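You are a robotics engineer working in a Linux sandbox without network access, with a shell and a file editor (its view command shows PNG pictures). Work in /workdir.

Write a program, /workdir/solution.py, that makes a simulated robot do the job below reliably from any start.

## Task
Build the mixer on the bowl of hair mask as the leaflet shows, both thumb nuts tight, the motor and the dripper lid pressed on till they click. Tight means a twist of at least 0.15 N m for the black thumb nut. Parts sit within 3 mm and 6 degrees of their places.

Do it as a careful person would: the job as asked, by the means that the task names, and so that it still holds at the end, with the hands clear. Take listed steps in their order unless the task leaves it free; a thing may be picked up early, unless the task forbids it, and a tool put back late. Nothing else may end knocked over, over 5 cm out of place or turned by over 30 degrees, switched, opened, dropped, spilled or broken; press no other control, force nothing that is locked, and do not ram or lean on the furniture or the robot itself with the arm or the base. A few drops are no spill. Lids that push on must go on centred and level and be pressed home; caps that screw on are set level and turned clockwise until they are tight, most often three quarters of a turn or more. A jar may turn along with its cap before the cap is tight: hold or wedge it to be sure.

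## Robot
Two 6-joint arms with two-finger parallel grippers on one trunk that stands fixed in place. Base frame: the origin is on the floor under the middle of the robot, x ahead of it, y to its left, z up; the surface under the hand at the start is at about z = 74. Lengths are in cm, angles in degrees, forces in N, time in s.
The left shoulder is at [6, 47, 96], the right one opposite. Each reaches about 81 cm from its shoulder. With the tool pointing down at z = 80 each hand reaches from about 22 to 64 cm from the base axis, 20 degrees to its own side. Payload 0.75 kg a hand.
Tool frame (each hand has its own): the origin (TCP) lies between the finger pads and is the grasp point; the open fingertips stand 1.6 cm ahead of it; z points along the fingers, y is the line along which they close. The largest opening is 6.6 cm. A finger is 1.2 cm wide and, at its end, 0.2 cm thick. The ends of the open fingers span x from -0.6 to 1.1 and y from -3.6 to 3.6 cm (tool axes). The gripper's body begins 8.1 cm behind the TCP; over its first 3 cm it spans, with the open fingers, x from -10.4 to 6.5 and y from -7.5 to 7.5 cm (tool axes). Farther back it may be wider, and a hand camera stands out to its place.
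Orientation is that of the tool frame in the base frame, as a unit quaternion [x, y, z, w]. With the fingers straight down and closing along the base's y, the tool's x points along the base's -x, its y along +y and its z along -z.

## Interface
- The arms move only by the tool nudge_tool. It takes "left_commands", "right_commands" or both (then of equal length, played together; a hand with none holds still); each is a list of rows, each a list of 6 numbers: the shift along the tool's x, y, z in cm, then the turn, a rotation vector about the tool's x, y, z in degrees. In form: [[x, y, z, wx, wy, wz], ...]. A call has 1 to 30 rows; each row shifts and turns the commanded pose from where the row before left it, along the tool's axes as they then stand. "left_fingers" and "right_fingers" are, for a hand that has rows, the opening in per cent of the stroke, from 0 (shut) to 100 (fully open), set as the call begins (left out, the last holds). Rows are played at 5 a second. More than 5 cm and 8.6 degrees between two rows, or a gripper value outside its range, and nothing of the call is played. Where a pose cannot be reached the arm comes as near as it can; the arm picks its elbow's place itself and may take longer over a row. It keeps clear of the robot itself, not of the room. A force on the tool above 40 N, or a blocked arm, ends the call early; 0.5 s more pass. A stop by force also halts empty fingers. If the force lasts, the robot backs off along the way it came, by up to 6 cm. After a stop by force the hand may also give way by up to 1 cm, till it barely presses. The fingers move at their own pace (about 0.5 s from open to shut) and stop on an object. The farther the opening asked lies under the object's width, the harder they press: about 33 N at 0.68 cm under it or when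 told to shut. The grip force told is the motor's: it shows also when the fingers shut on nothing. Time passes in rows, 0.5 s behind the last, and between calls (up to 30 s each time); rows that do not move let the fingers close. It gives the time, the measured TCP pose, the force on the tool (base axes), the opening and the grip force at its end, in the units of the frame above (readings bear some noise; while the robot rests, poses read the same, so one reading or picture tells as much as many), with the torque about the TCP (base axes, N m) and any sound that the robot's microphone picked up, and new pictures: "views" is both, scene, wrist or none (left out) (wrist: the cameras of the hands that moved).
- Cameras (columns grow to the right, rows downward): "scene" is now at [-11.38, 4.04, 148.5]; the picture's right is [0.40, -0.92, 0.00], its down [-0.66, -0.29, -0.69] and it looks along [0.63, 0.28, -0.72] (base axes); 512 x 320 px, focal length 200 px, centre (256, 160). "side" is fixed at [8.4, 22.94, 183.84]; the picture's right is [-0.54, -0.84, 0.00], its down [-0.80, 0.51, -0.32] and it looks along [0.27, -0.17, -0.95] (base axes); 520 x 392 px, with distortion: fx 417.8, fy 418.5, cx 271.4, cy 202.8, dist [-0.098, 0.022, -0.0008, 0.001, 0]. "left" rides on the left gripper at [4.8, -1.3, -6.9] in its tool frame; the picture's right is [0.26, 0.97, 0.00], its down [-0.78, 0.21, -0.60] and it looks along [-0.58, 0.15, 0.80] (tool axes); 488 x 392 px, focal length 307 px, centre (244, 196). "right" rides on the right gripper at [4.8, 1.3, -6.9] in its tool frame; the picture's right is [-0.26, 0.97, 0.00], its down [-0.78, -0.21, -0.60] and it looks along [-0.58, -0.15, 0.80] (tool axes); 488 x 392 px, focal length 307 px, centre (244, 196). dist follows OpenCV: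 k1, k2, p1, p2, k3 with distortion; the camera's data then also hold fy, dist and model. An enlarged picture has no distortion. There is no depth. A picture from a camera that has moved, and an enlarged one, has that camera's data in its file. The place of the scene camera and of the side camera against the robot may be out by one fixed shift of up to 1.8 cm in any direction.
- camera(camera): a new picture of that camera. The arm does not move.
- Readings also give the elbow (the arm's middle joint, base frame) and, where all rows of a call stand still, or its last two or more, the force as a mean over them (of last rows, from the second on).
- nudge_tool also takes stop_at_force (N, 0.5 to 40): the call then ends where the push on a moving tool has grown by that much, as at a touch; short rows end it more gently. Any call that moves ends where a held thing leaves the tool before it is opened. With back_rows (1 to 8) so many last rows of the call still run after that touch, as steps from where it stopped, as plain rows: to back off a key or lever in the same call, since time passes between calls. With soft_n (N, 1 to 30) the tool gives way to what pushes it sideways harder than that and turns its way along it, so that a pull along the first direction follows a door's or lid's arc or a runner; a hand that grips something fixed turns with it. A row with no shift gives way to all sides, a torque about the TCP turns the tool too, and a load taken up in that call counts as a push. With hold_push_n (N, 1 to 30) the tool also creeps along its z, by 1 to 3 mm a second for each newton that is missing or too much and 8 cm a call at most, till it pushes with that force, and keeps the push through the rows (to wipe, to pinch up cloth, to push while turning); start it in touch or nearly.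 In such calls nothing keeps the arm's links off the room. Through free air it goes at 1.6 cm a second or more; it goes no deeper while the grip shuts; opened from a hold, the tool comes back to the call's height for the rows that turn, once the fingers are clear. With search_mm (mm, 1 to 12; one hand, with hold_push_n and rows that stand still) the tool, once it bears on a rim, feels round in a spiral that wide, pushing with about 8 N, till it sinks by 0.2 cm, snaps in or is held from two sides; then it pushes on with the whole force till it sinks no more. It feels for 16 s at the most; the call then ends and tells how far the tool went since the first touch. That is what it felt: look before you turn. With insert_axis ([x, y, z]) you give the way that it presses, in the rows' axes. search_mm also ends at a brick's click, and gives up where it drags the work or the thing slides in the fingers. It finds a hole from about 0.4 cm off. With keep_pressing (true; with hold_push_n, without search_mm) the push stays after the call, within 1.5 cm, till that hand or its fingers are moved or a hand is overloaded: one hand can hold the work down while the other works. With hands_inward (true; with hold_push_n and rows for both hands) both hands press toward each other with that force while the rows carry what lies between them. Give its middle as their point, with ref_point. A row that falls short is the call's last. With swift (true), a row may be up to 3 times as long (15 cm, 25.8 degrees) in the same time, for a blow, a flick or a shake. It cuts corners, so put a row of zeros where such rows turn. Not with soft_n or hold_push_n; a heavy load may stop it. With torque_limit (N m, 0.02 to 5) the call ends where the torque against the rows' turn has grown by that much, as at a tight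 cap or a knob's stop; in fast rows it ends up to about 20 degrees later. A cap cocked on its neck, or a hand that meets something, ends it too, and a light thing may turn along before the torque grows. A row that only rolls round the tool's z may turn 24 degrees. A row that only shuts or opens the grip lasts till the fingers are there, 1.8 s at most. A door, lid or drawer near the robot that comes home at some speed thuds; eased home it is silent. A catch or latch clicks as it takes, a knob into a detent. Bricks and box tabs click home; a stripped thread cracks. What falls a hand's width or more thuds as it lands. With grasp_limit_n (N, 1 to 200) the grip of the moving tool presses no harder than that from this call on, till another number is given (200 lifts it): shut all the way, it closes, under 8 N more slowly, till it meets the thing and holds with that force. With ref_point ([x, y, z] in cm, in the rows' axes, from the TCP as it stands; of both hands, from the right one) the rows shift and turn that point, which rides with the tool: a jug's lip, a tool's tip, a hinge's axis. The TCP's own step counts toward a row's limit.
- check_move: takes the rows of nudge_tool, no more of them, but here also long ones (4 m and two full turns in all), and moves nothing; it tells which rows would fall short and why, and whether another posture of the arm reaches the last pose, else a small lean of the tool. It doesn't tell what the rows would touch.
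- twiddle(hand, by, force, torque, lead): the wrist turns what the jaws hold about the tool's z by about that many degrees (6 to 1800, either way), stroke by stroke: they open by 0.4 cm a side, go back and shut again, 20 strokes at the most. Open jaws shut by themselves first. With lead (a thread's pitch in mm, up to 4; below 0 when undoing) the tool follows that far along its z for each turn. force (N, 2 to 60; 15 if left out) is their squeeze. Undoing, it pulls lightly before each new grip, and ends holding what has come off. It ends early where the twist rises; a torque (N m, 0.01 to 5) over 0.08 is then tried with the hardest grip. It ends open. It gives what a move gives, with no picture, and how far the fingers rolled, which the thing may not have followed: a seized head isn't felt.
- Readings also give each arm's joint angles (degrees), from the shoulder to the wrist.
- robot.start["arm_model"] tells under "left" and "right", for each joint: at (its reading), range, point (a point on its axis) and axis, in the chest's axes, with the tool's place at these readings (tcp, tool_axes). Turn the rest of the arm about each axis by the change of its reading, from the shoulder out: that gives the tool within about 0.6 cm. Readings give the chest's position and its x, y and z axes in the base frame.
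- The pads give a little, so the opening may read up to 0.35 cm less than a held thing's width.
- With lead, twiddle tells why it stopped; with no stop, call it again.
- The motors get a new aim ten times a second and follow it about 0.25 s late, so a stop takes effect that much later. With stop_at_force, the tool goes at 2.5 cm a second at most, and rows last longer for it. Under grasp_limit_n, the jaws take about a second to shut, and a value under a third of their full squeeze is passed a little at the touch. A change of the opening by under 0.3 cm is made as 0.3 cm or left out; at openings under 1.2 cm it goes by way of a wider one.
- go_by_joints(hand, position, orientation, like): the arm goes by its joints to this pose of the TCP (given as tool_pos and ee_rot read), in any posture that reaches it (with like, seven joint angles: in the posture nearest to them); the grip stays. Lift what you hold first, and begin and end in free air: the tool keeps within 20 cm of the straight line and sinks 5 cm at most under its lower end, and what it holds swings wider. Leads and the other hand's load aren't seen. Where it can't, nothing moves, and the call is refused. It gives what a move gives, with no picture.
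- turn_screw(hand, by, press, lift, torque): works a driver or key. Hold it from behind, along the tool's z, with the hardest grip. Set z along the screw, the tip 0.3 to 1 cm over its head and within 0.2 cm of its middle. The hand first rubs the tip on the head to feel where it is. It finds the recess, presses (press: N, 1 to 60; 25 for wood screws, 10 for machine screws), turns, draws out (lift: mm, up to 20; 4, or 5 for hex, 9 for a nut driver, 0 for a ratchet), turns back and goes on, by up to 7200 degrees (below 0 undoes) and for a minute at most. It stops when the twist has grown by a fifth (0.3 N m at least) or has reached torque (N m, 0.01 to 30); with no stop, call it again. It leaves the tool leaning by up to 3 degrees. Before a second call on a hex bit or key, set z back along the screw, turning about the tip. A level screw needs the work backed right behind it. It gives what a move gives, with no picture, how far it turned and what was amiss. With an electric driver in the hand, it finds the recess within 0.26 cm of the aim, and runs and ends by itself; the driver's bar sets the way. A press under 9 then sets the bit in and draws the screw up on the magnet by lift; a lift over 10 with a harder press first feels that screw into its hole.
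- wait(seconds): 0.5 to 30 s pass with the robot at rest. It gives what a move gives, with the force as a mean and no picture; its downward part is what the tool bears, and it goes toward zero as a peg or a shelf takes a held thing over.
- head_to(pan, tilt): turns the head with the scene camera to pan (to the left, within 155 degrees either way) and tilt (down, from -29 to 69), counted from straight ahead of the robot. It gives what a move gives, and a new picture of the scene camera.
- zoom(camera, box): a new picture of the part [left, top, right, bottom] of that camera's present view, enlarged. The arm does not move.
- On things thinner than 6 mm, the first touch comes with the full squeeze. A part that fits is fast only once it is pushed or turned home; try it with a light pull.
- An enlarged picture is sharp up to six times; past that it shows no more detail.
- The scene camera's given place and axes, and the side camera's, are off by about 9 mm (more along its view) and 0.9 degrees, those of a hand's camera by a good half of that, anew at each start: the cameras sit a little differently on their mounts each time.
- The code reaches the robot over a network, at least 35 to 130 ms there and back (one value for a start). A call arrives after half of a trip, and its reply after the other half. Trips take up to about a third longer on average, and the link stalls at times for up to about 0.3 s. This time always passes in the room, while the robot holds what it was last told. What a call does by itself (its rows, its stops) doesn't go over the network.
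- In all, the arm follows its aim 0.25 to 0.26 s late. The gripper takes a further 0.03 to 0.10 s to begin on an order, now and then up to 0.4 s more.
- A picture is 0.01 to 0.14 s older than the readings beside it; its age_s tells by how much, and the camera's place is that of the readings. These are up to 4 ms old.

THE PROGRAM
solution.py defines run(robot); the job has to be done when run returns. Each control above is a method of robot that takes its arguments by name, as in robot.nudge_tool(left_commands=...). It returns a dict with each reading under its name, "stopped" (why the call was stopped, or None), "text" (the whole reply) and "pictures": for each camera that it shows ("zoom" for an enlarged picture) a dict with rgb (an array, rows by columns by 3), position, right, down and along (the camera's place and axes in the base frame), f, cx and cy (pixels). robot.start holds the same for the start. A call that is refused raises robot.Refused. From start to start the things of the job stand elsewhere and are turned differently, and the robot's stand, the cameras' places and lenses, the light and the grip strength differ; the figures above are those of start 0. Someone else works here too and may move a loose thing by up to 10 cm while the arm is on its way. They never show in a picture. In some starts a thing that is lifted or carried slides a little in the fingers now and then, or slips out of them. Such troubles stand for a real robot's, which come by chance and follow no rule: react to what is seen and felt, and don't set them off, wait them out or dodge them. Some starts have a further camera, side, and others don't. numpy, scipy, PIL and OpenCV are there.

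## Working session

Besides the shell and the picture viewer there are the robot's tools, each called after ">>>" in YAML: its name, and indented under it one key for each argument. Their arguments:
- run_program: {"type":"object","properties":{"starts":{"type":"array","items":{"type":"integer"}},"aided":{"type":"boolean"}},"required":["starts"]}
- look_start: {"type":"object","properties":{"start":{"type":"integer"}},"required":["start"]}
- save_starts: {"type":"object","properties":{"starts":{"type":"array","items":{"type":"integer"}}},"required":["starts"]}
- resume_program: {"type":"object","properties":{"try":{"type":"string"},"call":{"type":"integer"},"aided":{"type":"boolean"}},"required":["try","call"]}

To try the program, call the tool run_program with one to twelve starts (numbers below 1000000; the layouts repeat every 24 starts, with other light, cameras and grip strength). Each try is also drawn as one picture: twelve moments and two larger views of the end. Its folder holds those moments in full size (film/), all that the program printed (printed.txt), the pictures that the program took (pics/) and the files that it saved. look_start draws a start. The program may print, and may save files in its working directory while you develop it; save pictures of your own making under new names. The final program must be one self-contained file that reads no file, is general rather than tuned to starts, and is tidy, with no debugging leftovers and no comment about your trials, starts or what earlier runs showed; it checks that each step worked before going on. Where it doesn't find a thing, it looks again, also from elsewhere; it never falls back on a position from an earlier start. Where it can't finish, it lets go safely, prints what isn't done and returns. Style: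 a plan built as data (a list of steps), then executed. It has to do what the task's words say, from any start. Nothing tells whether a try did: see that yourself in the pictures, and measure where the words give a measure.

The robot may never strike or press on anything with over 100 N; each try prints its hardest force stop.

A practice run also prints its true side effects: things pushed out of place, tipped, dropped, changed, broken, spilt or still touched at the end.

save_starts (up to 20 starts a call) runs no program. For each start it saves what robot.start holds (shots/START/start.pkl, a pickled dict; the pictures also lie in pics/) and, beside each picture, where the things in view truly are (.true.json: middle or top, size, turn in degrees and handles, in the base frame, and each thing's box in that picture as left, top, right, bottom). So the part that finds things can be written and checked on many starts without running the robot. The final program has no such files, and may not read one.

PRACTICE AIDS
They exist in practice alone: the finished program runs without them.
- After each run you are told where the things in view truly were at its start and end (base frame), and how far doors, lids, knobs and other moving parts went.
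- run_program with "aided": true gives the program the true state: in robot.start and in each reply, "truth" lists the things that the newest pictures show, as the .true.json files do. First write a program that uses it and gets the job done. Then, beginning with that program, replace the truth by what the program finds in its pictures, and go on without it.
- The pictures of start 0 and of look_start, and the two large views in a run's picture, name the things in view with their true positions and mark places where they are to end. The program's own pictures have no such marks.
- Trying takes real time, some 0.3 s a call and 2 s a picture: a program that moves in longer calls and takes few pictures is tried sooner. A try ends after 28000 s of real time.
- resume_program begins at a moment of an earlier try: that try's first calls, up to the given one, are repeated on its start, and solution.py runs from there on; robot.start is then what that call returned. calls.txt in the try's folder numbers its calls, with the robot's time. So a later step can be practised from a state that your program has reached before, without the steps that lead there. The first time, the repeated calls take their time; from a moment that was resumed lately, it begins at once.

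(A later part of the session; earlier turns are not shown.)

```bash
cd /workdir; cat src/a_base.py src/b_solids.py src/d_view.py
```

```text
import time
from dataclasses import dataclass, field

import cv2
import numpy as np
from scipy.spatial import ConvexHull
from scipy.spatial.transform import Rotation

cv2.setNumThreads(1)

# ---------------------------------------------------------------- frames (cm, degrees)

UP = np.array([0.0, 0.0, 1.0])
TABLE_Z = 74.0
BOARD_Z = 74.8


def turn(axis, degrees):
    """Rotation about x, y or z (0, 1, 2) as a 4 x 4 frame; an array of angles gives a stack."""
    angle = np.radians(degrees)
    frame = np.zeros(np.shape(angle) + (4, 4))
    i, j = (axis + 1) % 3, (axis + 2) % 3
    frame[..., axis, axis] = frame[..., 3, 3] = 1
    frame[..., i, i] = frame[..., j, j] = np.cos(angle)
    frame[..., j, i] = np.sin(angle)
    frame[..., i, j] = -np.sin(angle)
    return frame


def shift(x=0.0, y=0.0, z=0.0):
    frame = np.eye(4)
    frame[:3, 3] = x, y, z
    return frame


def make_frame(rotation, position):
    frame = np.eye(4)
    frame[:3, :3], frame[:3, 3] = rotation, position
    return frame


def inverse(frame):
    return np.linalg.inv(frame)


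def carry(frame, points):
    return np.asarray(points, float) @ frame[:3, :3].T + frame[:3, 3]


def unit(vectors):
    return vectors / np.maximum(np.linalg.norm(vectors, axis=-1, keepdims=True), 1e-12)


def length(vector):
    return float(np.linalg.norm(vector))


def cross(a, b):
    return a[..., [1, 2, 0]] * b[..., [2, 0, 1]] - a[..., [2, 0, 1]] * b[..., [1, 2, 0]]


def rotation_of(vector):
    return cv2.Rodrigues(np.radians(np.asarray(vector, float)))[0]


def vector_of(rotation):
    return Rotation.from_matrix(rotation).as_rotvec(degrees=True)


def turn_between(a, b):
    """The shortest rotation vector that takes direction a to direction b."""
    axis = cross(unit(a), unit(b))
    return unit(axis) * np.degrees(np.arctan2(length(axis), unit(a) @ unit(b)))


def nudged(frame, step, pivot=None):
    """The frame shifted by step[:3] and turned by step[3:] about a pivot, all in outer axes."""
    pivot = frame[:3, 3] if pivot is None else pivot
    rotation = rotation_of(step[3:])
    return make_frame(rotation @ frame[:3, :3], rotation @ (frame[:3, 3] - pivot) + pivot + step[:3])


def difference(frame, other, point=(0, 0, 0)):
    """Shift of a body point and turn that lead from other to frame."""
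    return np.r_[carry(frame, point) - carry(other, point), vector_of(frame[:3, :3] @ other[:3, :3].T)]


def tilt_of(frame):
    return float(np.degrees(np.arccos(np.clip(frame[2, 2], -1, 1))))


def yaw_of(frame):
    return float(np.degrees(np.arctan2(frame[1, 0] - frame[0, 1], frame[0, 0] + frame[1, 1])))


def wrap(degrees, period=360.0):
    return (degrees + period / 2) % period - period / 2


def levelled(frame):
    return shift(*frame[:3, 3]) @ turn(2, yaw_of(frame))


def ring(radius, count, phase=0.0):
    angles = np.radians(phase + np.arange(count) * 360 / count)
    return radius * np.c_[np.cos(angles), np.sin(angles)]


# ---------------------------------------------------------------- solids


def strokes(starts, ends, spacing):
    """Points and directions along straight edges."""
    span = np.linalg.norm(ends - starts, axis=1)
    counts = np.maximum(np.round(span / spacing).astype(int), 1)
    index = np.repeat(np.arange(len(starts)), counts)
    share = (np.arange(len(index)) - np.repeat(np.cumsum(counts) - counts, counts) + 0.5) / counts[index]
    return starts[index] + share[:, None] * (ends - starts)[index], unit(ends - starts)[index], index


class Lathe:
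    """A turned solid. The profile runs anticlockwise through (radius, height, weight of that edge)."""

    def __init__(self, profile, colour, frame=None, outline=1.0):
        profile = np.array(profile, float)
        self.corners, self.weights = profile[:, :2], profile[:, 2]
        self.steps = np.roll(self.corners, -1, 0) - self.corners
        self.walls = (self.corners[:, 0] + np.roll(self.corners[:, 0], -1)) > 1e-6
        self.colour, self.outline = colour, outline
        self.frame = np.eye(4) if frame is None else frame
        self.back = inverse(self.frame)
        self.hull = carry(self.frame, [(*xy, z) for r, z in self.corners for xy in ring(r, 16)])

    def edges(self, eye, spacing):
        eye = carry(self.back, eye)
        found = []
        for (radius, z), weight in zip(self.corners, self.weights):
            if weight > 0:
                xy = ring(1.0, max(int(2 * np.pi * radius / spacing), 12), 7.0)
                flat = np.zeros(len(xy))
                found.append((np.c_[radius * xy, flat + z], np.c_[-xy[:, 1], xy[:, 0], flat], flat + weight))
        sides = (self.steps[:, 1] > 0.5 * spacing) & self.walls & (self.outline > 0)
        start, step = self.corners[sides], self.steps[sides]
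        cosine = (start[:, 0] + step[:, 0] / step[:, 1] * (eye[2] - start[:, 1])) / max(length(eye[:2]), 1e-6)
        seen = np.abs(cosine) < 0.97
        if seen.any():
            start, end = np.tile(start[seen], (2, 1)), np.tile((start + step)[seen], (2, 1))
            angle = np.arctan2(eye[1], eye[0]) + np.r_[np.arccos(cosine[seen]), -np.arccos(cosine[seen])]
            way = np.c_[np.cos(angle), np.sin(angle)]
            points, along, _ = strokes(np.c_[way * start[:, :1], start[:, 1]], np.c_[way * end[:, :1], end[:, 1]], spacing)
            found.append((points, along, np.full(len(points), self.outline)))
        return [(carry(self.frame, p), d @ self.frame[:3, :3].T, w) for p, d, w in found]

    def hit(self, eye, rays):
        """How far along each ray the solid begins."""
        eye, rays = carry(self.back, eye), rays @ self.frame[:3, :3]
        (r, z), (dr, dz) = self.corners[self.walls].T, self.steps[self.walls].T
        flat = np.abs(dz) < 1e-6
        rise = np.where(np.abs(rays[:, 2:]) < 1e-9, 1e-9, rays[:, 2:])
        a0, b0, c0 = (rays[:, :2] ** 2).sum(1)[:, None], (rays[:, :2] @ eye[:2])[:, None], eye[:2] @ eye[:2]
        t = (z[flat] - eye[2]) / rise
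        share = (np.sqrt(np.maximum(a0 * t * t + 2 * b0 * t + c0, 0)) - r[flat]) / dr[flat]
        nearest = np.where((share >= 0) & (share <= 1) & (t > 0), t, np.inf).min(1, initial=np.inf)
        r, z, slope, dz = r[~flat], z[~flat], dr[~flat] / dz[~flat], dz[~flat]
        m, k = r + slope * (eye[2] - z), slope * rise
        a, b, c = a0 - k * k + 1e-12, b0 - m * k, c0 - m * m
        square = b * b - a * c
        root = np.sqrt(np.maximum(square, 0))
        for t in ((-b - root) / a, (-b + root) / a):
            share = (eye[2] + t * rise - z) / dz
            good = (square > 0) & (share >= 0) & (share <= 1) & (t > 0)
            nearest = np.minimum(nearest, np.where(good, t, np.inf).min(1, initial=np.inf))
        return nearest

    def distance(self, points):
        points = carry(self.back, points)
        r = np.hypot(points[:, :1], points[:, 1:2]) - self.corners[self.walls, 0]
        z = points[:, 2:] - self.corners[self.walls, 1]
        dr, dz = self.steps[self.walls].T
        share = np.clip((r * dr + z * dz) / (dr * dr + dz * dz), 0, 1)
        gap = np.sqrt(((r - share * dr) ** 2 + (z - share * dz) ** 2).min(1))
        crossings = ((z >= 0) != (z >= dz)) & (r < z * dr / np.where(dz == 0, 1, dz))
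        return np.where(crossings.sum(1) % 2 == 1, -gap, gap)


class Block:
    """A convex solid round the given corners."""

    def __init__(self, corners, colour, weight=1.0):
        self.hull, self.colour = np.array(corners, float), colour
        hull = ConvexHull(self.hull)
        self.planes = hull.equations[np.unique(hull.equations.round(4), axis=0, return_index=True)[1]]
        ends = [(np.delete(face, k), i, j) for i, face in enumerate(hull.simplices)
                for k, j in enumerate(hull.neighbors[i]) if i < j and hull.equations[i, :3] @ hull.equations[j, :3] < 0.999]
        self.ends = self.hull[np.array([e[0] for e in ends])]
        self.faces = hull.equations[np.array([e[1:] for e in ends])]
        self.weight = weight

    def edges(self, eye, spacing):
        facing = (self.faces @ np.r_[eye, 1] > 0).sum(1)
        if self.weight == 0 or not facing.any():
            return []
        points, along, index = strokes(self.ends[facing > 0, 0], self.ends[facing > 0, 1], spacing)
        sharp = 1 - (self.faces[:, 0, :3] * self.faces[:, 1, :3]).sum(1)
        return [(points, along, self.weight * np.where(facing == 1, 1, np.minimum(sharp, 1))[facing > 0][index])]

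    def hit(self, eye, rays):
        height, closing = self.planes @ np.r_[eye, 1], rays @ self.planes[:, :3].T
        t = -height / np.where(np.abs(closing) < 1e-9, 1e-9, closing)
        enter, leave = np.where(closing < 0, t, 0).max(1), np.where(closing >= 0, t, np.inf).min(1)
        return np.where(enter < leave, enter, np.inf)

    def distance(self, points):
        return (points @ self.planes[:, :3].T + self.planes[:, 3]).max(1)


class Trace:
    """Edges without a body: a closed line of corners at some height, or a circle."""

    colour = None

    def __init__(self, outline, z, weight=1.0, keep=None):
        self.hull = np.c_[outline, np.full(len(outline), z)]
        self.keep = np.arange(len(outline)) if keep is None else np.array(keep)
        self.weight = weight

    def edges(self, eye, spacing):
        starts, ends = self.hull[self.keep], np.roll(self.hull, -1, 0)[self.keep]
        points, along, _ = strokes(starts, ends, spacing)
        stride = max(int(len(points) * spacing / np.linalg.norm(ends - starts, axis=1).sum()), 1)
        stride -= 1 - stride % 2
        return [(points[::stride], along[::stride], np.full(len(points[::stride]), self.weight))]


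class Bore(Trace):
    """A round hole in a level face; rims are (radius, depth, weight), from the face down."""

    def __init__(self, x, y, z, rims):
        super().__init__(ring(rims[0][0], 8) + (x, y), z)
        self.middle, self.rims = np.array([x, y, z]), rims

    def edges(self, eye, spacing):
        eye, found = eye - self.middle, []
        for k, (radius, depth, weight) in enumerate(self.rims if eye[2] > 0 else ()):
            xy = ring(1.0, max(int(2 * np.pi * radius / spacing), 12), 7.0)
            points = np.c_[radius * xy, np.full(len(xy), -depth)]
            keep = np.ones(len(xy), bool)
            for wide, level, _ in self.rims[:k]:
                keep &= np.linalg.norm(points[:, :2] + (eye - points)[:, :2] * (depth - level) / (eye[2] + depth), axis=1) < wide
            points = points + (eye - points) * depth / (eye[2] + depth) + self.middle
            found.append((points[keep], np.c_[-xy[:, 1], xy[:, 0], 0 * xy[:, 0]][keep], np.full(keep.sum(), weight)))
        return found


def circle(x, y, z, radius, weight=1.0):
    return Trace(ring(radius, 72) + (x, y), z, weight)


def prism(outline, low, high, colour, weight=1.0):
    return Block([(*xy, z) for xy in outline for z in (low, high)], colour, weight)


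def box(x, y, z, colour=None, weight=1.0):
    return Block([(a, b, c) for a in x for b in y for c in z], colour, weight)


def rod(start, end, radius, colour, outline=1.0):
    way = np.subtract(end, start)
    frame = make_frame(rotation_of(turn_between(UP, way)), start)
    return Lathe([(0, 0, 0), (radius, 0, 0), (radius, length(way), 0), (0, length(way), 0)], colour, frame, outline)


class Shape:
    """Solids and traces that make up one rigid thing. Glass solids hide nothing."""

    def __init__(self, *pieces):
        self.pieces = pieces
        self.solids = [p for p in pieces if not isinstance(p, Trace)]
        self.opaque = [p for p in self.solids if p.colour != "glass"]
        self.hull = np.vstack([p.hull for p in pieces])
        self.centre = (self.hull.min(0) + self.hull.max(0)) / 2
        self.radius = float(np.linalg.norm(self.hull - self.centre, axis=1).max())

    def edges(self, eye, spacing):
        found = [e for piece in self.pieces for e in piece.edges(eye, spacing)]
        return [np.concatenate(column) for column in zip(*found)]

    def hit(self, eye, rays):
        return np.array([solid.hit(eye, rays) for solid in self.opaque]).reshape(-1, len(rays))

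    def distance(self, points):
        return np.min([solid.distance(points) for solid in self.solids], axis=0)


def depth_along(bodies, eye, rays):
    """How far each ray runs before it meets one of the (shape, frame) bodies."""
    depth = np.full(len(rays), np.inf)
    for shape, frame in bodies:
        centre = carry(frame, shape.centre) - eye
        near = centre @ centre - np.maximum(rays @ centre, 0) ** 2 < shape.radius ** 2
        if near.any():
            found = shape.hit(carry(inverse(frame), eye), rays[near] @ frame[:3, :3]).min(0, initial=np.inf)
            depth[near] = np.minimum(depth[near], found)
    return depth


def clearance(bodies, points, limit=2.0):
    """Each point's distance from the nearest of the bodies, up to a limit."""
    gap = np.full(len(points), limit)
    for shape, frame in bodies:
        near = ((points - carry(frame, shape.centre)) ** 2).sum(1) < (shape.radius + limit) ** 2
        if near.any():
            gap[near] = np.minimum(gap[near], shape.distance(carry(inverse(frame), points[near])))
    return gap


# ---------------------------------------------------------------- pictures and edge fitting


class View:
    """One picture, the frame of its camera and the bodies that may stand in its way."""

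    def __init__(self, picture, frame, screens=()):
        self.rgb = np.asarray(picture["rgb"])
        self.f, self.centre = float(picture["f"]), np.array([picture["cx"], picture["cy"]], float) - 0.5
        self.size = np.array(self.rgb.shape[1::-1])
        self.frame, self.screens = frame, list(screens)
        self.tensors = {}

    @property
    def eye(self):
        return self.frame[:3, 3]

    def project(self, points):
        local = (np.asarray(points, float) - self.eye) @ self.frame[:3, :3]
        return local[..., :2] / np.maximum(local[..., 2:], 0.1) * self.f + self.centre

    def rays(self, pixels):
        flat = (np.atleast_2d(pixels) - self.centre) / self.f
        return unit(np.c_[flat, np.ones(len(flat))]) @ self.frame[:3, :3].T

    def on_level(self, pixel, z):
        ray = self.rays(pixel)[0]
        return self.eye + ray * (z - self.eye[2]) / min(ray[2], -0.05)

    def holds(self, pixels, margin=3):
        return ((pixels > margin) & (pixels < self.size - 1 - margin)).all(-1)

    def scale(self, point):
        """Pixels to the centimetre at a point."""
        return self.f / max((point - self.eye) @ self.frame[:3, 2], 1.0)

    def tensor(self, blur):
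        """Products of the colour gradients, in units of the picture's grain."""
        if blur not in self.tensors:
            image = cv2.GaussianBlur(np.sqrt(self.rgb.astype(np.float32) + 8), (0, 0), blur)
            grey = image.mean(2, keepdims=True)
            image = 1.6 * image - 0.6 * grey
            gx, gy = cv2.Sobel(image, cv2.CV_32F, 1, 0), cv2.Sobel(image, cv2.CV_32F, 0, 1)
            tensor = np.dstack([cv2.transform(p, np.ones((1, 3))) for p in (gx * gx, gx * gy, gy * gy)])
            grain = max(float(np.percentile((tensor[::3, ::3, 0] + tensor[::3, ::3, 2]), 40)), 0.02 / blur ** 2)
            self.tensors[blur] = tensor / grain
        return self.tensors[blur]

    def outline(self, shape, frame, count=400):
        """The shape's edges that the camera sees: points, pixels, normals in the picture, weights."""
        spacing = max(shape.radius * 16 / count, 2.0 / self.scale(carry(frame, shape.centre)))
        points, along, weights = shape.edges(carry(inverse(frame), self.eye), spacing)
        points, along = carry(frame, points), along @ frame[:3, :3].T
        pixels = self.project(points)
        keep = self.holds(pixels)
        points, along, weights, pixels = points[keep], along[keep], weights[keep], pixels[keep]
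        if len(points):
            tangent = self.project(points + 0.01 * along) - pixels
            weights = weights * np.minimum(np.linalg.norm(tangent, axis=1) / (0.007 * self.scale(points.mean(0))), 1)
            normals = unit(tangent)[:, ::-1] * (1, -1)
            far = np.linalg.norm(points - self.eye, axis=1)
            aside = [self.rays(pixels + side * 0.012 * self.f / far[:, None] * normals) for side in (1, -1)]
            own = depth_along([(shape, frame)], self.eye, np.vstack(aside)).reshape(2, -1).max(0)
            keep = (own > far - 0.06) & (depth_along(self.screens, self.eye, self.rays(pixels)) > far - 0.1)
            return points[keep], pixels[keep], normals[keep], weights[keep]
        return points, pixels, pixels, weights

    def ridges(self, pixels, normals, reach, blur):
        """Edge strength (0 to 1) and place of the edges met along each normal."""
        offsets = np.arange(-np.ceil(reach / blur) - 1, np.ceil(reach / blur) + 2) * blur
        spots = (pixels[:, None] + offsets[:, None] * normals[:, None]).astype(np.float32)
        xx, xy, yy = np.moveaxis(cv2.remap(self.tensor(blur), spots, None, cv2.INTER_LINEAR), 2, 0)
        nx, ny = normals[:, :1], normals[:, 1:]
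        across = np.maximum(xx * nx * nx + 2 * xy * nx * ny + yy * ny * ny, 0)
        slope = np.sqrt(across)
        before, here, after = slope[:, :-2], slope[:, 1:-1], slope[:, 2:]
        strength = (across / (across + 30) * (across / (xx + yy + 1e-6)) ** 6)[:, 1:-1]
        fine = np.clip(0.5 * (before - after) / np.minimum(before - 2 * here + after, -1e-6), -0.5, 0.5)
        return np.where((here > before) & (here >= after), strength, 0), offsets[1:-1] + fine * blur

    def slopes(self, points, pixels, normals, pivot):
        """Pixels that each edge point moves along its normal for a shift (cm) and turn (degrees)."""
        depth = (points - self.eye) @ self.frame[:3, 2]
        local = np.c_[normals, -(normals * (pixels - self.centre)).sum(1) / self.f] * (self.f / depth)[:, None]
        push = local @ self.frame[:3, :3].T
        return np.c_[push, np.radians(cross(points - pivot, push))]


@dataclass
class Fit:
    frame: np.ndarray
    score: float = 0.0
    seen: float = 0.0
    spread: np.ndarray = field(default_factory=lambda: np.eye(6) * 100)


def firmness(position, angle, axes=np.eye(3)):
    """Information matrix of a guess that is good to so many cm and degrees along the given axes."""
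    both = np.kron(np.eye(2), axes)
    return both @ np.diag(1 / np.r_[np.broadcast_to(position, 3), np.broadcast_to(angle, 3)] ** 2) @ both.T


def fit_edges(views, shape, frame, firm, reaches=(8, 4, 2), guess=None, pivot=None, count=400):
    """Moves the shape until its edges lie on the pictures' edges, held to the guess by firm."""
    guess = frame if guess is None else guess
    local = shape.centre if pivot is None else pivot
    for reach in reaches:
        centre, rows = carry(frame, local), []
        for view in views:
            points, pixels, normals, weights = view.outline(shape, frame, count)
            if len(points):
                rows.append((view.slopes(points, pixels, normals, centre), weights,
                             *view.ridges(pixels, normals, reach, 2.0 if reach > 9 else 1.0)))
        if not rows:
            return Fit(frame)
        slopes, weights, strength, place = (np.concatenate(column) for column in zip(*rows))
        step, away = np.zeros(6), difference(frame, guess, local)
        share = weights * min(1.0, 80 / weights.sum())
        for width in np.geomspace(0.6 * reach, max(0.25 * reach, 0.6), 5):
            pull = strength * np.exp(-0.5 * ((place - (slopes @ step)[:, None]) / width) ** 2)
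            total = pull.sum(1)
            trust = share * total / (total + 0.15) / max(0.5 * width, 0.5) ** 2
            information = slopes.T @ (slopes * trust[:, None]) + firm
            aim = (pull * place).sum(1) / (total + 1e-9)
            step = np.linalg.solve(information, slopes.T @ (trust * aim) - firm @ away)
        frame = nudged(frame, step, centre)
    match = (strength * np.exp(-0.5 * ((place - (slopes @ step)[:, None]) / 0.9) ** 2)).max(1)
    return Fit(frame, float(match @ weights / weights.sum()), float(weights.sum()), np.linalg.inv(information))
```

```bash
cd /workdir; cat kin0.py tools/meas.py tools/models.py tools/build.py tools/mont.py
```

```text
import numpy as np, pickle
from scipy.spatial.transform import Rotation as Rot
from PIL import Image
np.set_printoptions(precision=2,suppress=True,linewidth=180)
def rot(ax,a):
    a=np.radians(a); c,s=np.cos(a),np.sin(a); R=np.eye(3); i,j=(ax+1)%3,(ax+2)%3
    R[i,i]=R[j,j]=c; R[j,i]=s; R[i,j]=-s; return R
Rx=lambda a:rot(0,a); Ry=lambda a:rot(1,a); Rz=lambda a:rot(2,a)
DOWN=np.diag([-1.,1,-1]); T0=np.array([[0,0,1],[0,1,0],[-1,0,0.]])
def tool(az,tilt=0,roll=0): return Rz(az)@Ry(-tilt)@DOWN@Rz(roll)
SH={'left':np.array([6,47,96.]),'right':np.array([6,-47,96.])}; M={'left':-1,'right':1}
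def az(h,p): return np.degrees(np.arctan2(p[1]-SH[h][1],p[0]-SH[h][0]))
def chain(h,q):
    m=M[h]; R0=Rz(m*q[0]); R1=R0@Ry(q[1]); e=SH[h]+R1@[6,0,30]; R2=R1@Ry(q[2]-90); w=e+R2@[30,0,0]
    R3=R2@Rx(m*q[3]); R4=R3@Ry(q[4]); R5=R4@Rx(m*q[5]); p=w+R5@[20,0,0]
    return p,R5@T0,np.array([SH[h],SH[h],e,w,w,w]),np.array([[0,0,m],R0[:,1],R0[:,1],m*R2[:,0],R3[:,1],m*R4[:,0]])
def fk(h,q): return chain(h,q)[:2]
def jac(h,q):
    p,R,P,A=chain(h,q); return np.vstack([np.cross(A,p-P).T,A.T])
def ik(h,p,R,near=None):
    m=M[h]; w=np.array(p)-20*R[:,2]-SH[h]; a=np.degrees(np.arctan2(w[1],w[0])); r=np.hypot(w[0],w[1]); d=np.hypot(r,w[2]); L=np.hypot(6,30)
    if d>L+30: return None
    A=np.degrees(np.arccos((L*L+d*d-900)/(2*L*d))); E=np.degrees(np.arccos((L*L+900-d*d)/(60*L))); off=np.degrees(np.arctan2(6,30))
    q1=np.degrees(np.arctan2(r,w[2]))-A-off; q2=180-E+off
    W=(Rz(a)@Ry(q1+q2-90)).T@R@T0.T
    q4=np.degrees(np.arccos(np.clip(W[0,0],-1,1))); q3=np.degrees(np.arctan2(W[1,0],-W[2,0])); q5=np.degrees(np.arctan2(W[0,1],W[0,2]))
    return np.array([m*a,q1,q2,m*q3,q4,m*q5])
def q6(r,h): return np.delete(np.array(r[h+'_joint angles'],float),2)
def pose(r,h): return np.array(r[h+'_tool_pos'],float),Rot.from_quat(r[h+'_ee_rot']).as_matrix()
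CAM={'left':(np.array([4.8,-1.3,-6.9]),np.array([[0.26,0.97,0],[-0.78,0.21,-0.6],[-0.58,0.15,0.8]]).T),
     'right':(np.array([4.8,1.3,-6.9]),np.array([[-0.26,0.97,0],[-0.78,-0.21,-0.6],[-0.58,-0.15,0.8]]).T)}
class B:
    def __init__(s,robot):
        s.r=robot; s.last=robot.start; s.cmd={h:ik(h,*pose(s.last,h)) for h in SH}; s.log=[]
    def goq(s,h,q,f=None,still=1,sp=1,**k):
        q0=s.cmd[h]; q=np.array(q,float)
        for n in range(1,200):
            P=[fk(h,q0+(q-q0)*i/n) for i in range(n+1)]
            rows=[np.r_[a[1].T@(b[0]-a[0]),Rot.from_matrix(a[1].T@b[1]).as_rotvec(degrees=True)] for a,b in zip(P,P[1:])]
            if max(np.linalg.norm(r[:3]) for r in rows)<3.5*sp and max(np.linalg.norm(r[3:]) for r in rows)<8*sp: break
        rows=[r.tolist() for r in rows]+[[0]*6]*still
        while rows:
            a={h+'_commands':rows[:30]}; rows=rows[30:]
            if f is not None:a[h+'_fingers']=f
            s.last=s.r.nudge_tool(**a,**k)
            if s.last['stopped']: print('STOP',s.last['stopped']); break
        s.cmd[h]=q; s.log.append((h,q.copy(),{k:v for k,v in s.last.items() if k not in('pictures','truth')})); return s.last
    def move(s,h,p,R,**k):
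        q=ik(h,p,R)
        if q is None or q[4]<10 or q[4]>124 or abs(q[3])>170 or abs(q[5])>172 or q[1]>68: print('no ik',p,q); return None
        return s.goq(h,q,**k)
    def pic(s,cam,name,box=None):
        r=s.r.camera(camera=cam) if box is None else s.r.zoom(camera=cam,box=[float(b) for b in box])
        p=r['pictures'][cam if box is None else 'zoom']
        Image.fromarray(p['rgb']).save(name+'.png')
        d=dict(p); d['state']={k:v for k,v in s.last.items() if k not in('pictures','text')}; d['cam']=cam; d['truth']=r.get('truth'); d['cmd']=dict(s.cmd)
        pickle.dump(d,open(name+'.pkl','wb')); return p
def view(b,h,target,dist,tilt=0,roll=0,v=-0.15,daz=0):
    target=np.array(target,float)
    R=tool(az(h,target)+daz,tilt,roll); t,C=CAM[h]
    d=C@np.array([0,v,1.]); d/=np.linalg.norm(d)
    return b.move(h,target-R@(t+d*dist),R)
def proj(p,X):
    d=np.array(X)-p['position']; z=d@p['along']
    return np.array([p['cx']+p['f']*(d@p['right'])/z,p['cy']+p['f']*(d@p['down'])/z]),z
def tiles(b,h,name,X,size):
    import cv2
    p=b.pic(h,name+'_w'); u,z=proj(p,X)
    half=size*0.5*p['f']/z+30
    s=min(6,392/half); w,hh=488/s,392/s
    u=np.array([np.clip(u[0],w,488-w),np.clip(u[1],hh,392-hh)]) if s>2 else np.array([244,196.])
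    if s<=2: s=2;w,hh=244,196
    big=np.zeros((784,976,3),np.uint8); first=None
    for i in (0,1):
        for j in (0,1):
            t=b.r.zoom(camera=h,box=[float(x) for x in (u[0]+(j-1)*w,u[1]+(i-1)*hh,u[0]+j*w,u[1]+i*hh)])['pictures']['zoom']
            if first is None: first=t
            k=first['f']/t['f']
            A=np.array([[k,0,first['cx']-0.5-k*(t['cx']-0.5)],[0,k,first['cy']-0.5-k*(t['cy']-0.5)]])
            m=cv2.warpAffine(np.full((392,488),255,np.uint8),A,(976,784))>128
            big[m]=cv2.warpAffine(t['rgb'],A,(976,784),borderMode=cv2.BORDER_REPLICATE)[m]
    d=pickle.load(open(name+'_w.pkl','rb')); d.update(first); d['rgb']=big; d['target']=X
    pickle.dump(d,open(name+'.pkl','wb')); Image.fromarray(big).save(name+'.png')
import sys,pickle; sys.path.insert(0,'/workdir')
from core import *
from PIL import Image
np.set_printoptions(precision=3,suppress=True,linewidth=180)
def load(name):
    d=pickle.load(open('/workdir/runs/'+name+'.pkl','rb'))
    U,_,Vt=np.linalg.svd(np.array([d['right'],d['down'],d['along']]).T)
    v=View(d,make_frame(U@Vt,d['position'])); v.d=d; return v
def truth(v,name,near=None):
    near=v.d.get('target',np.zeros(3)) if near is None else near
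    return min([t for t in v.d['truth'] if t['name']==name],key=lambda t:length(np.array(t['centre'])-near))
def draw(v,bodies,crop=True,size=620,count=700,flip=True):
    out=[v.outline(s,T,count) for s,T in bodies]; px=np.vstack([o[1] for o in out])
    lo,hi=(np.maximum(px.min(0)-25,0).astype(int),np.minimum(px.max(0)+25,v.size).astype(int)) if crop and len(px) else (np.zeros(2,int),v.size)
    k=size/max(hi-lo); im=cv2.resize(v.rgb[lo[1]:hi[1],lo[0]:hi[0]],None,fx=k,fy=k,interpolation=cv2.INTER_CUBIC)
    im=(255*(im/255.)**0.75).astype(np.uint8)
    for p in px:
        x,y=(p-lo+0.5)*k-0.5; cv2.circle(im,(int(x*8),int(y*8)),8,(255,0,255),-1,cv2.LINE_AA,3)
    return np.ascontiguousarray(im[::-1,::-1]) if flip else im
def sheet(ims,out,cols=3):
    w=max(i.shape[1] for i in ims);h=max(i.shape[0] for i in ims); M=np.zeros((h*((len(ims)+cols-1)//cols),w*cols,3),np.uint8)
    for k,i in enumerate(ims): M[k//cols*h:k//cols*h+i.shape[0],k%cols*w:k%cols*w+i.shape[1]]=i
    Image.fromarray(M).save(out)
def edge_maps(v,blur):
    t=v.tensor(blur); out=[]
    for a in np.radians(np.arange(12)*15):
        c,s=np.cos(a),np.sin(a); ac=np.maximum(t[...,0]*c*c+2*t[...,1]*c*s+t[...,2]*s*s,0)
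        m=(ac/(ac+60)*(ac/(t[...,0]+t[...,2]+1e-6))**6).astype(np.float32); out.append(cv2.GaussianBlur(m,(0,0),2.0)[::2,::2])
    return out
def slide(v,shape,Ts,rad=200,firm=None,top=6):
    if not hasattr(v,'maps'): v.maps=[np.pad(m,400) for m in edge_maps(v,1.5)]
    res=[]; r=rad//2
    for T in Ts:
        P,px,n,w=v.outline(shape,T,150)
        if len(P)<10: continue
        b=np.round(np.degrees(np.arctan2(n[:,1],n[:,0]))/15).astype(int)%12; S=np.zeros((2*r+1,2*r+1),np.float32)
        for (x,y),bi,wi in zip(np.round(px/2).astype(int)+400,b,w): S+=np.float32(wi)*v.maps[bi][y-r:y+r+1,x-r:x+r+1]
        y,x=np.unravel_index(S.argmax(),S.shape); c=carry(T,shape.centre); u=v.project(c)+2*np.array([x-r,y-r])
        Rv=turn_between(c-v.eye,v.rays(u)[0]); res.append((S.max()/w.sum(),nudged(T,np.r_[0,0,0,Rv],v.eye)))
    res.sort(key=lambda a:-a[0])
    fits=[fit_edges([v],shape,T,firmness(1,4) if firm is None else firm,(14,8,5,3,2)) for _,T in res[:top]]
    return max(fits,key=lambda f:f.score)
def tune(make,par,obs,fixed=(),rounds=(6,4,3,2,2),firm=None):
    """obs: list of [view,T]; optimises shape parameters and poses"""
    keys=[k for k in par if k not in fixed]; par=dict(par); p0=dict(par)
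    for reach in rounds:
        sh=make(**par); n=len(keys); H=np.zeros((n+6*len(obs),)*2); g=np.zeros(len(H)); 
        alt=[make(**{**par,k:par[k]+0.004}) for k in keys]
        from scipy.spatial import cKDTree
        for i,(v,T) in enumerate(obs):
            P,px,nr,w=v.outline(sh,T,900); c=carry(T,sh.centre); Jp=v.slopes(P,px,nr,c)
            eye=carry(inverse(T),v.eye); L=carry(inverse(T),P); Js=[]
            sp=max(sh.radius*16/900,2.0/v.scale(c))
            for a in alt:
                Q,D,_=a.edges(eye,sp); _,j=cKDTree(Q).query(L); d=Q[j]-L; d-=D[j]*(d*D[j]).sum(1)[:,None]
                d[np.linalg.norm(d,axis=1)>0.012]=0
                Js.append((Jp[:,:3]*(d@T[:3,:3].T)).sum(1)/0.004)
            st,pl=v.ridges(px,nr,reach,1.0); pull=st*np.exp(-0.5*(pl/(0.5*reach))**2); tot=pull.sum(1); aim=(pull*pl).sum(1)/(tot+1e-9); tr=w*tot/(tot+0.15)
            J=np.zeros((len(P),len(H))); J[:,:n]=np.array(Js).T; J[:,n+6*i:n+6*i+6]=Jp
            H+=J.T@(J*tr[:,None]); g+=J.T@(tr*aim); H[n+6*i:n+6*i+6,n+6*i:n+6*i+6]+=firmness(0.3,1)
        H[:n,:n]+=np.eye(n)/0.05**2
        d=np.linalg.solve(H,g)
        for k,x in zip(keys,d): par[k]+=x
        for i,o in enumerate(obs): o[1]=nudged(o[1],d[n+6*i:n+6*i+6],carry(o[1],sh.centre))
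    sd=np.sqrt(np.diag(np.linalg.inv(H)))
    print(' '.join('%s=%.3f(%d)'%(k,par[k],1000*s) for k,s in zip(keys,sd)))
    return par
import sys; sys.path.insert(0,'/workdir/tools')
from meas import *
def lid(t,hx,hr,hb,hc,dy,dr,db,px,py,pr,ph,sr,sh,sc,bx,by,br,bh,cr,ch,cc):
    post=[(0,0,0),(pr,0,.5),(pr,ph,.5),(sr,ph,.5),(sr,sh-sc,.3),(sr-sc,sh,1),(0,sh,0)]
    return Shape(Lathe([(0,-t,0),(8,-t,.5),(8,0,1),(0,0,0)],'cream'),*[Bore(s*hx,0,0,[(hr,0,.7),(hb,hc,1),(hb,t,1)]) for s in(1,-1)],Bore(0,dy,0,[(dr,0,.7),(db,hc,1),(db,t,1)]),
      *[Lathe(post,'cream',shift(s*px,py)) for s in (1,-1)],Lathe([(0,0,0),(br,0,.5),(br,bh,.5),(cr,bh,.5),(cr,ch-cc,.5),(cr-cc,ch,1),(0,ch,0)],'cream',shift(bx,by)))
lid.p=dict(t=.4,hx=2.2,hr=.88,hb=.78,hc=.1,dy=-5.5,dr=.82,db=.72,px=5.5,py=.5,pr=.6,ph=3.0,sr=.3,sh=4.4,sc=.08,bx=1.1,by=3.5,br=.8,bh=1.0,cr=.42,ch=3.0,cc=.12); lid.z=1.0-2.7
def bowl(R,z1,z2,ri,cr,cz,px,pr,ph,pc,fr):
    return Shape(Lathe([(0,0,0),(fr,0,.5),(R,z1,1),(R,z2,1),(7.8,8.8,.3),(ri,8.8,.3),(cr,cz,1),(0,cz,0)],'glass',outline=0),
       *[Lathe([(0,cz,0),(pr,cz,.5),(pr,ph-pc,.5),(pr-pc*.8,ph,1),(0,ph,0)],'steel',shift(s*px)) for s in (1,-1)])
bowl.p=dict(R=7.8,z1=8.05,z2=8.5,ri=7.5,cr=6.3,cz=2.0,px=2.2,pr=.27,ph=3.9,pc=.2,fr=6.0); bowl.z=-4.4
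def beater(hr,h1,h2,sr,c,wr,z0,z1,z2,z3,w):
    wires=[rod(carry(turn(2,a),p),carry(turn(2,a),q),w,'steel',.6) for a in (0,90,180,270) for p,q in [((hr,0,z0),(wr,0,z1)),((wr,0,z1),(wr,0,z2)),((wr,0,z2),(sr,0,z3))]]
    return Shape(Lathe([(0,0,0),(hr,0,1),(hr,h1,.5),(sr,h2,.3),(sr,10.4-c,.5),(sr-c,10.4,1),(0,10.4,0)],'steel'),*wires)
beater.p=dict(hr=.6,h1=2.4,h2=2.9,sr=.3,c=.13,wr=2.0,z0=.4,z1=.8,z2=4.4,z3=5.9,w=.1); beater.z=-5.2
def bush(R,nr,z1,c,hr):
    return Shape(Lathe([(hr,0,.5),(nr-c,0,.5),(nr,c,.5),(nr,z1,.5),(R,z1,1),(R,1.4,1),(hr,1.4,1)],'grey'))
bush.p=dict(R=1.1,nr=.75,z1=.5,c=.12,hr=.33); bush.z=-.7
def teeth(n,root,tip,wr,wt):
    return np.vstack([carry(turn(2,360*k/n),[(root,-wr,0),(tip,-wt,0),(tip,wt,0),(root,wr,0)])[:,:2] for k in range(n)])
def orange(root,tip,wr,wt,z1,hr,br,n=28):
    return Shape(Lathe([(br,0,0),(root,0,0),(root,z1,0),(hr,z1,.5),(hr,1.6,1),(br,1.6,1)],'orange'),Trace(teeth(n,root,tip,wr,wt),z1))
orange.p=dict(root=1.87,tip=2.17,wr=.14,wt=.06,z1=.7,hr=.85,br=.33); orange.z=-.8
def blue(root,tip,wr,wt,z1,hr,br,ph,n=20):
    return Shape(Lathe([(0,0,0),(root,0,0),(root,z1,0),(0,z1,0)],'blue'),prism(ring(hr,6,ph*50),z1,2.6,'blue'),Trace(ring(br,6,ph*50),2.6),Trace(teeth(n,root,tip,wr,wt),z1))
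blue.p=dict(root=1.25,tip=1.56,wr=.13,wt=.06,z1=.7,hr=.72,br=.42,ph=0); blue.z=-1.3
def nut(R,nr,z1,z2,r2,hr,hb):
    return Shape(Lathe([(hr,.1,.5),(hb,0,.5),(nr,0,1),(nr,z1,.5),(r2,z1,.3),(R,z2,.7),(R,2.0,1),(hr,2.0,1)],'black'))
nut.p=dict(R=1.08,nr=.7,z1=.7,z2=.82,r2=.95,hr=.33,hb=.43); nut.z=-1.0
def motor(c,b1,b2,z1,r1,z2,br,bz,rr):
    return Shape(Lathe([(0,.8,0),(rr,.8,0),(rr,0,.7),(2.2-c,0,.5),(2.2,c,.7),(2.2,b1,1),(2.2,b2,1),(2.2,z1,.3),(r1,z2,.5),(br,z2,1),(br,bz,.7),(0,9.8,0)],'cream'))
motor.p=dict(c=.15,b1=6.3,b2=7.4,z1=8.7,r1=1.7,z2=9.4,br=1.0,bz=9.7,rr=.95); motor.z=-4.9
def dripper(c,nr,z1,r1,z2,ri,hr):
    return Shape(Lathe([(hr,0,1),(nr-c,0,.5),(nr,c,.5),(nr,z1,.7),(r1,z1,1),(1.9,z2,.5),(1.9,6.2,1),(ri,6.2,1),(ri,3.2,0),(hr,1.2,0)],'yellow'))
dripper.p=dict(c=.1,nr=.68,z1=1.1,r1=1.05,z2=3.0,ri=1.65,hr=.25); dripper.z=-3.1
def cap(z1,hr,hb,hc,nr):
    return Shape(Lathe([(hb,0,0),(nr,0,.5),(nr,z1,0),(2.0,z1,1),(2.0,1.5,1),(hr,1.5,.7),(hb,1.5-hc,1)],'white'))
cap.p=dict(z1=.5,hr=.48,hb=.27,hc=.22,nr=1.6); cap.z=-.75
def pin(z1,c,r1,w,zb):
    return Shape(Lathe([(0,z1,0),(.75,z1,1),(.75,7.2-c,.7),(r1,7.2,.7),(0,7.2,0)],'red'),box((-w,w),(-w,w),(zb,z1),'wood'))
pin.p=dict(z1=5.55,c=.15,r1=.6,w=1.0,zb=-.25); pin.z=-3.6
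if __name__=='__main__':
    jobs={'lid':('bowl lid',['0/bowl_lid']),'bowl':('mixer bowl',['0/mixer_bowl','16/mixer_bowl']),'beater':('wire beater',['0/wire_beater','3/wire_beater']),'bush':('grey bush',['0/grey_bush','4/grey_bush']),
      'orange':('orange gear',['0/orange_gear']),'blue':('blue gear',['0/blue_gear','4/blue_gear']),'nut':('black thumb nut',['0/black_nut','14/black_nut']),'motor':('cordless motor',['0/cordless_motor','4/cordless_motor','6/cordless_motor']),
      'dripper':('oil dripper',['4/oil_dripper','14/oil_dripper']),'cap':('dripper lid',['0/dripper_lid']),'pin':('red drip pin',['0/red_pin'])}
    import os
    ims=[]
    for nm in sys.argv[1:]:
        mk=globals()[nm]; tn,files=jobs[nm]; obs=[]; sh=mk(**mk.p)
        for f in files:
            for k in '012':
                if not os.path.exists('/workdir/runs/008_start'+f+k+'.pkl'): continue
                v=load('008_start'+f+k); t=truth(v,tn); c=np.array(t['centre'])
                if t['tilt'] in (0,180): Rs=[turn(2,t['yaw']+d)@turn(0,t['tilt']) for d in ((-4,-2,0,2,4,6) if nm in('orange','blue','lid','bowl','beater') else (0,))]
                else: Rs=[turn(2,a)@turn(1,t['tilt'])@turn(2,45) for a in range(0,360,8)]
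                Ts=[shift(*(c+d*unit(c-v.eye)))@R@shift(0,0,mk.z) for R in Rs for d in ((-.7,0,.7) if len(Rs)<10 else (0,))]
                ft=slide(v,sh,Ts,rad=int(v.f*0.08)); obs.append([v,ft.frame]); print(f+k,'%.2f'%ft.score,end='; ')
        p=tune(mk,mk.p,obs,fixed={'bush':['R'],'nut':['R'],'orange':['tip'],'blue':['tip'],'bowl':['R','px']}.get(nm,()),rounds=(8,8,6,6,4,3,2,2)); sh=mk(**p)
        print(nm,['%.2f'%fit_edges([v],sh,T,firmness(1,3),(2,)).score for v,T in obs])
        ims+=[draw(v,[(sh,T)],size=380) for v,T in obs[1:]]
    sheet(ims,'/workdir/v/a.png',5)
import glob,sys
def source(upto='z'):
    return ''.join(open(f).read() for f in sorted(glob.glob('/workdir/src/*.py')) if f.split('/')[-1][0]<=upto).rstrip()+'\n'
if __name__=='__main__':
    open('/workdir/core.py','w').write(source())
import sys
from PIL import Image, ImageDraw
def mont(files,out,cols=2,scale=1.0):
    flip=scale<0; scale=abs(scale)
    ims=[Image.open(f).convert('RGB') for f in files]
    ims=[i.resize((int(i.width*scale),int(i.height*scale)),Image.LANCZOS).rotate(180*flip) for i in ims]
    w=max(i.width for i in ims);h=max(i.height for i in ims)
    rows=(len(ims)+cols-1)//cols
    M=Image.new('RGB',(w*cols,h*rows))
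    for k,i in enumerate(ims):
        ImageDraw.Draw(i).text((3,3),'/'.join(files[k].split('/')[-2:]),fill=(255,0,255))
        M.paste(i,((k%cols)*w,(k//cols)*h))
    M.save(out)
if __name__=='__main__':
    mont(sys.argv[4:],sys.argv[1],int(sys.argv[2]),float(sys.argv[3]))
```

View /workdir/start0/pics/000_scene.png

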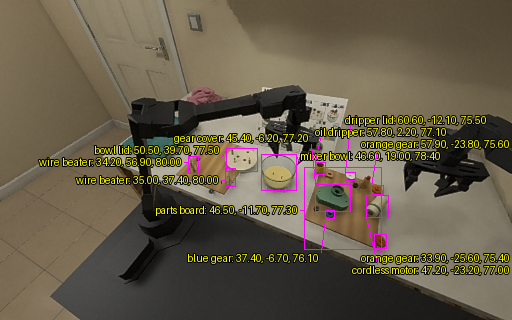

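```bash
cd /workdir; ls runs/008_start0 runs/008_start4 runs/008_start14 runs/008_start3 runs/008_start6 runs/008_start16| grep -v _w | grep -v png | tr '\n' ' '; time python3 tools/models.py orange blue nut motor
```

```text
runs/008_start0: black_nut0.pkl black_nut1.pkl black_nut2.pkl blue_gear0.pkl blue_gear1.pkl blue_gear2.pkl bowl_lid0.pkl bowl_lid1.pkl bowl_lid2.pkl calls.txt cordless_motor0.pkl cordless_motor1.pkl cordless_motor2.pkl dripper_lid0.pkl dripper_lid1.pkl dripper_lid2.pkl film gear_cover0.pkl gear_cover1.pkl gear_cover2.pkl grey_bush0.pkl grey_bush1.pkl grey_bush2.pkl mixer_bowl0.pkl mixer_bowl1.pkl mixer_bowl2.pkl oil_dripper1.pkl orange_gear0.pkl orange_gear1.pkl orange_gear2.pkl pics printed.txt red_pin0.pkl red_pin1.pkl red_pin2.pkl solution.py wire_beater0.pkl wire_beater1.pkl wire_beater2.pkl  runs/008_start14: black_nut0.pkl black_nut1.pkl black_nut2.pkl calls.txt cordless_motor0.pkl cordless_motor1.pkl cordless_motor2.pkl film gear_cover0.pkl gear_cover1.pkl gear_cover2.pkl oil_dripper0.pkl oil_dripper1.pkl oil_dripper2.pkl pics printed.txt solution.py  runs/008_start16: calls.txt cordless_motor0.pkl cordless_motor1.pkl cordless_motor2.pkl film mixer_bowl0.pkl mixer_bowl1.pkl mixer_bowl2.pkl pics printed.txt solution.py  runs/008_start3: calls.txt cordless_motor0.pkl cordless_motor1.pkl cordless_motor2.pkl film pics printed.txt solution.py wire_beater0.pkl wire_beater1.pkl wire_beater2.pkl  runs/008_start4: blue_gear0.pkl blue_gear1.pkl blue_gear2.pkl calls.txt cordless_motor0.pkl cordless_motor1.pkl cordless_motor2.pkl film gear_cover0.pkl gear_cover1.pkl gear_cover2.pkl grey_bush0.pkl grey_bush1.pkl grey_bush2.pkl oil_dripper0.pkl oil_dripper1.pkl oil_dripper2.pkl pics printed.txt solution.py  runs/008_start6: calls.txt cordless_motor0.pkl cordless_motor1.pkl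 cordless_motor2.pkl dripper_lid0.pkl dripper_lid1.pkl dripper_lid2.pkl film pics printed.txt solution.py wire_beater0.pkl wire_beater1.pkl wire_beater2.pkl 0/orange_gear0 0.37; 0/orange_gear1 0.40; 0/orange_gear2 0.41; root=1.883(1) wr=0.112(0) wt=0.045(0) z1=0.750(1) hr=0.837(0) br=0.299(1)
orange ['0.75', '0.75', '0.73']
0/blue_gear0 0.23; 0/blue_gear1 0.22; 0/blue_gear2 0.25; 4/blue_gear0 0.10; 4/blue_gear1 0.26; 4/blue_gear2 0.15; root=1.282(0) wr=0.111(0) wt=0.049(0) z1=0.863(2) hr=0.715(0) br=0.411(1) ph=0.155(2)
blue ['0.51', '0.50', '0.40', '0.14', '0.40', '0.22']
0/black_nut0 0.42; 0/black_nut1 0.57; 0/black_nut2 0.59; 14/black_nut0 0.40; 14/black_nut1 0.53; 14/black_nut2 0.47; nr=0.717(0) z1=0.706(1) z2=0.807(1) r2=0.982(1) hr=0.328(0) hb=0.440(1)
nut ['0.42', '0.58', '0.59', '0.39', '0.55', '0.50']
0/cordless_motor0 0.63; 0/cordless_motor1 0.64; 0/cordless_motor2 0.38; 4/cordless_motor0 0.60; 4/cordless_motor1 0.60; 4/cordless_motor2 0.62; 6/cordless_motor0 0.54; 6/cordless_motor1 0.64; 6/cordless_motor2 0.52; c=0.155(1) b1=6.214(2) b2=7.404(2) z1=8.779(5) r1=1.774(2) z2=9.402(2) br=1.084(2) bz=9.697(3) rr=1.093(2)
motor ['0.78', '0.78', '0.70', '0.79', '0.77', '0.77', '0.65', '0.77', '0.79']
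real	0m14.060s
user	0m15.093s
sys	0m1.109s
```

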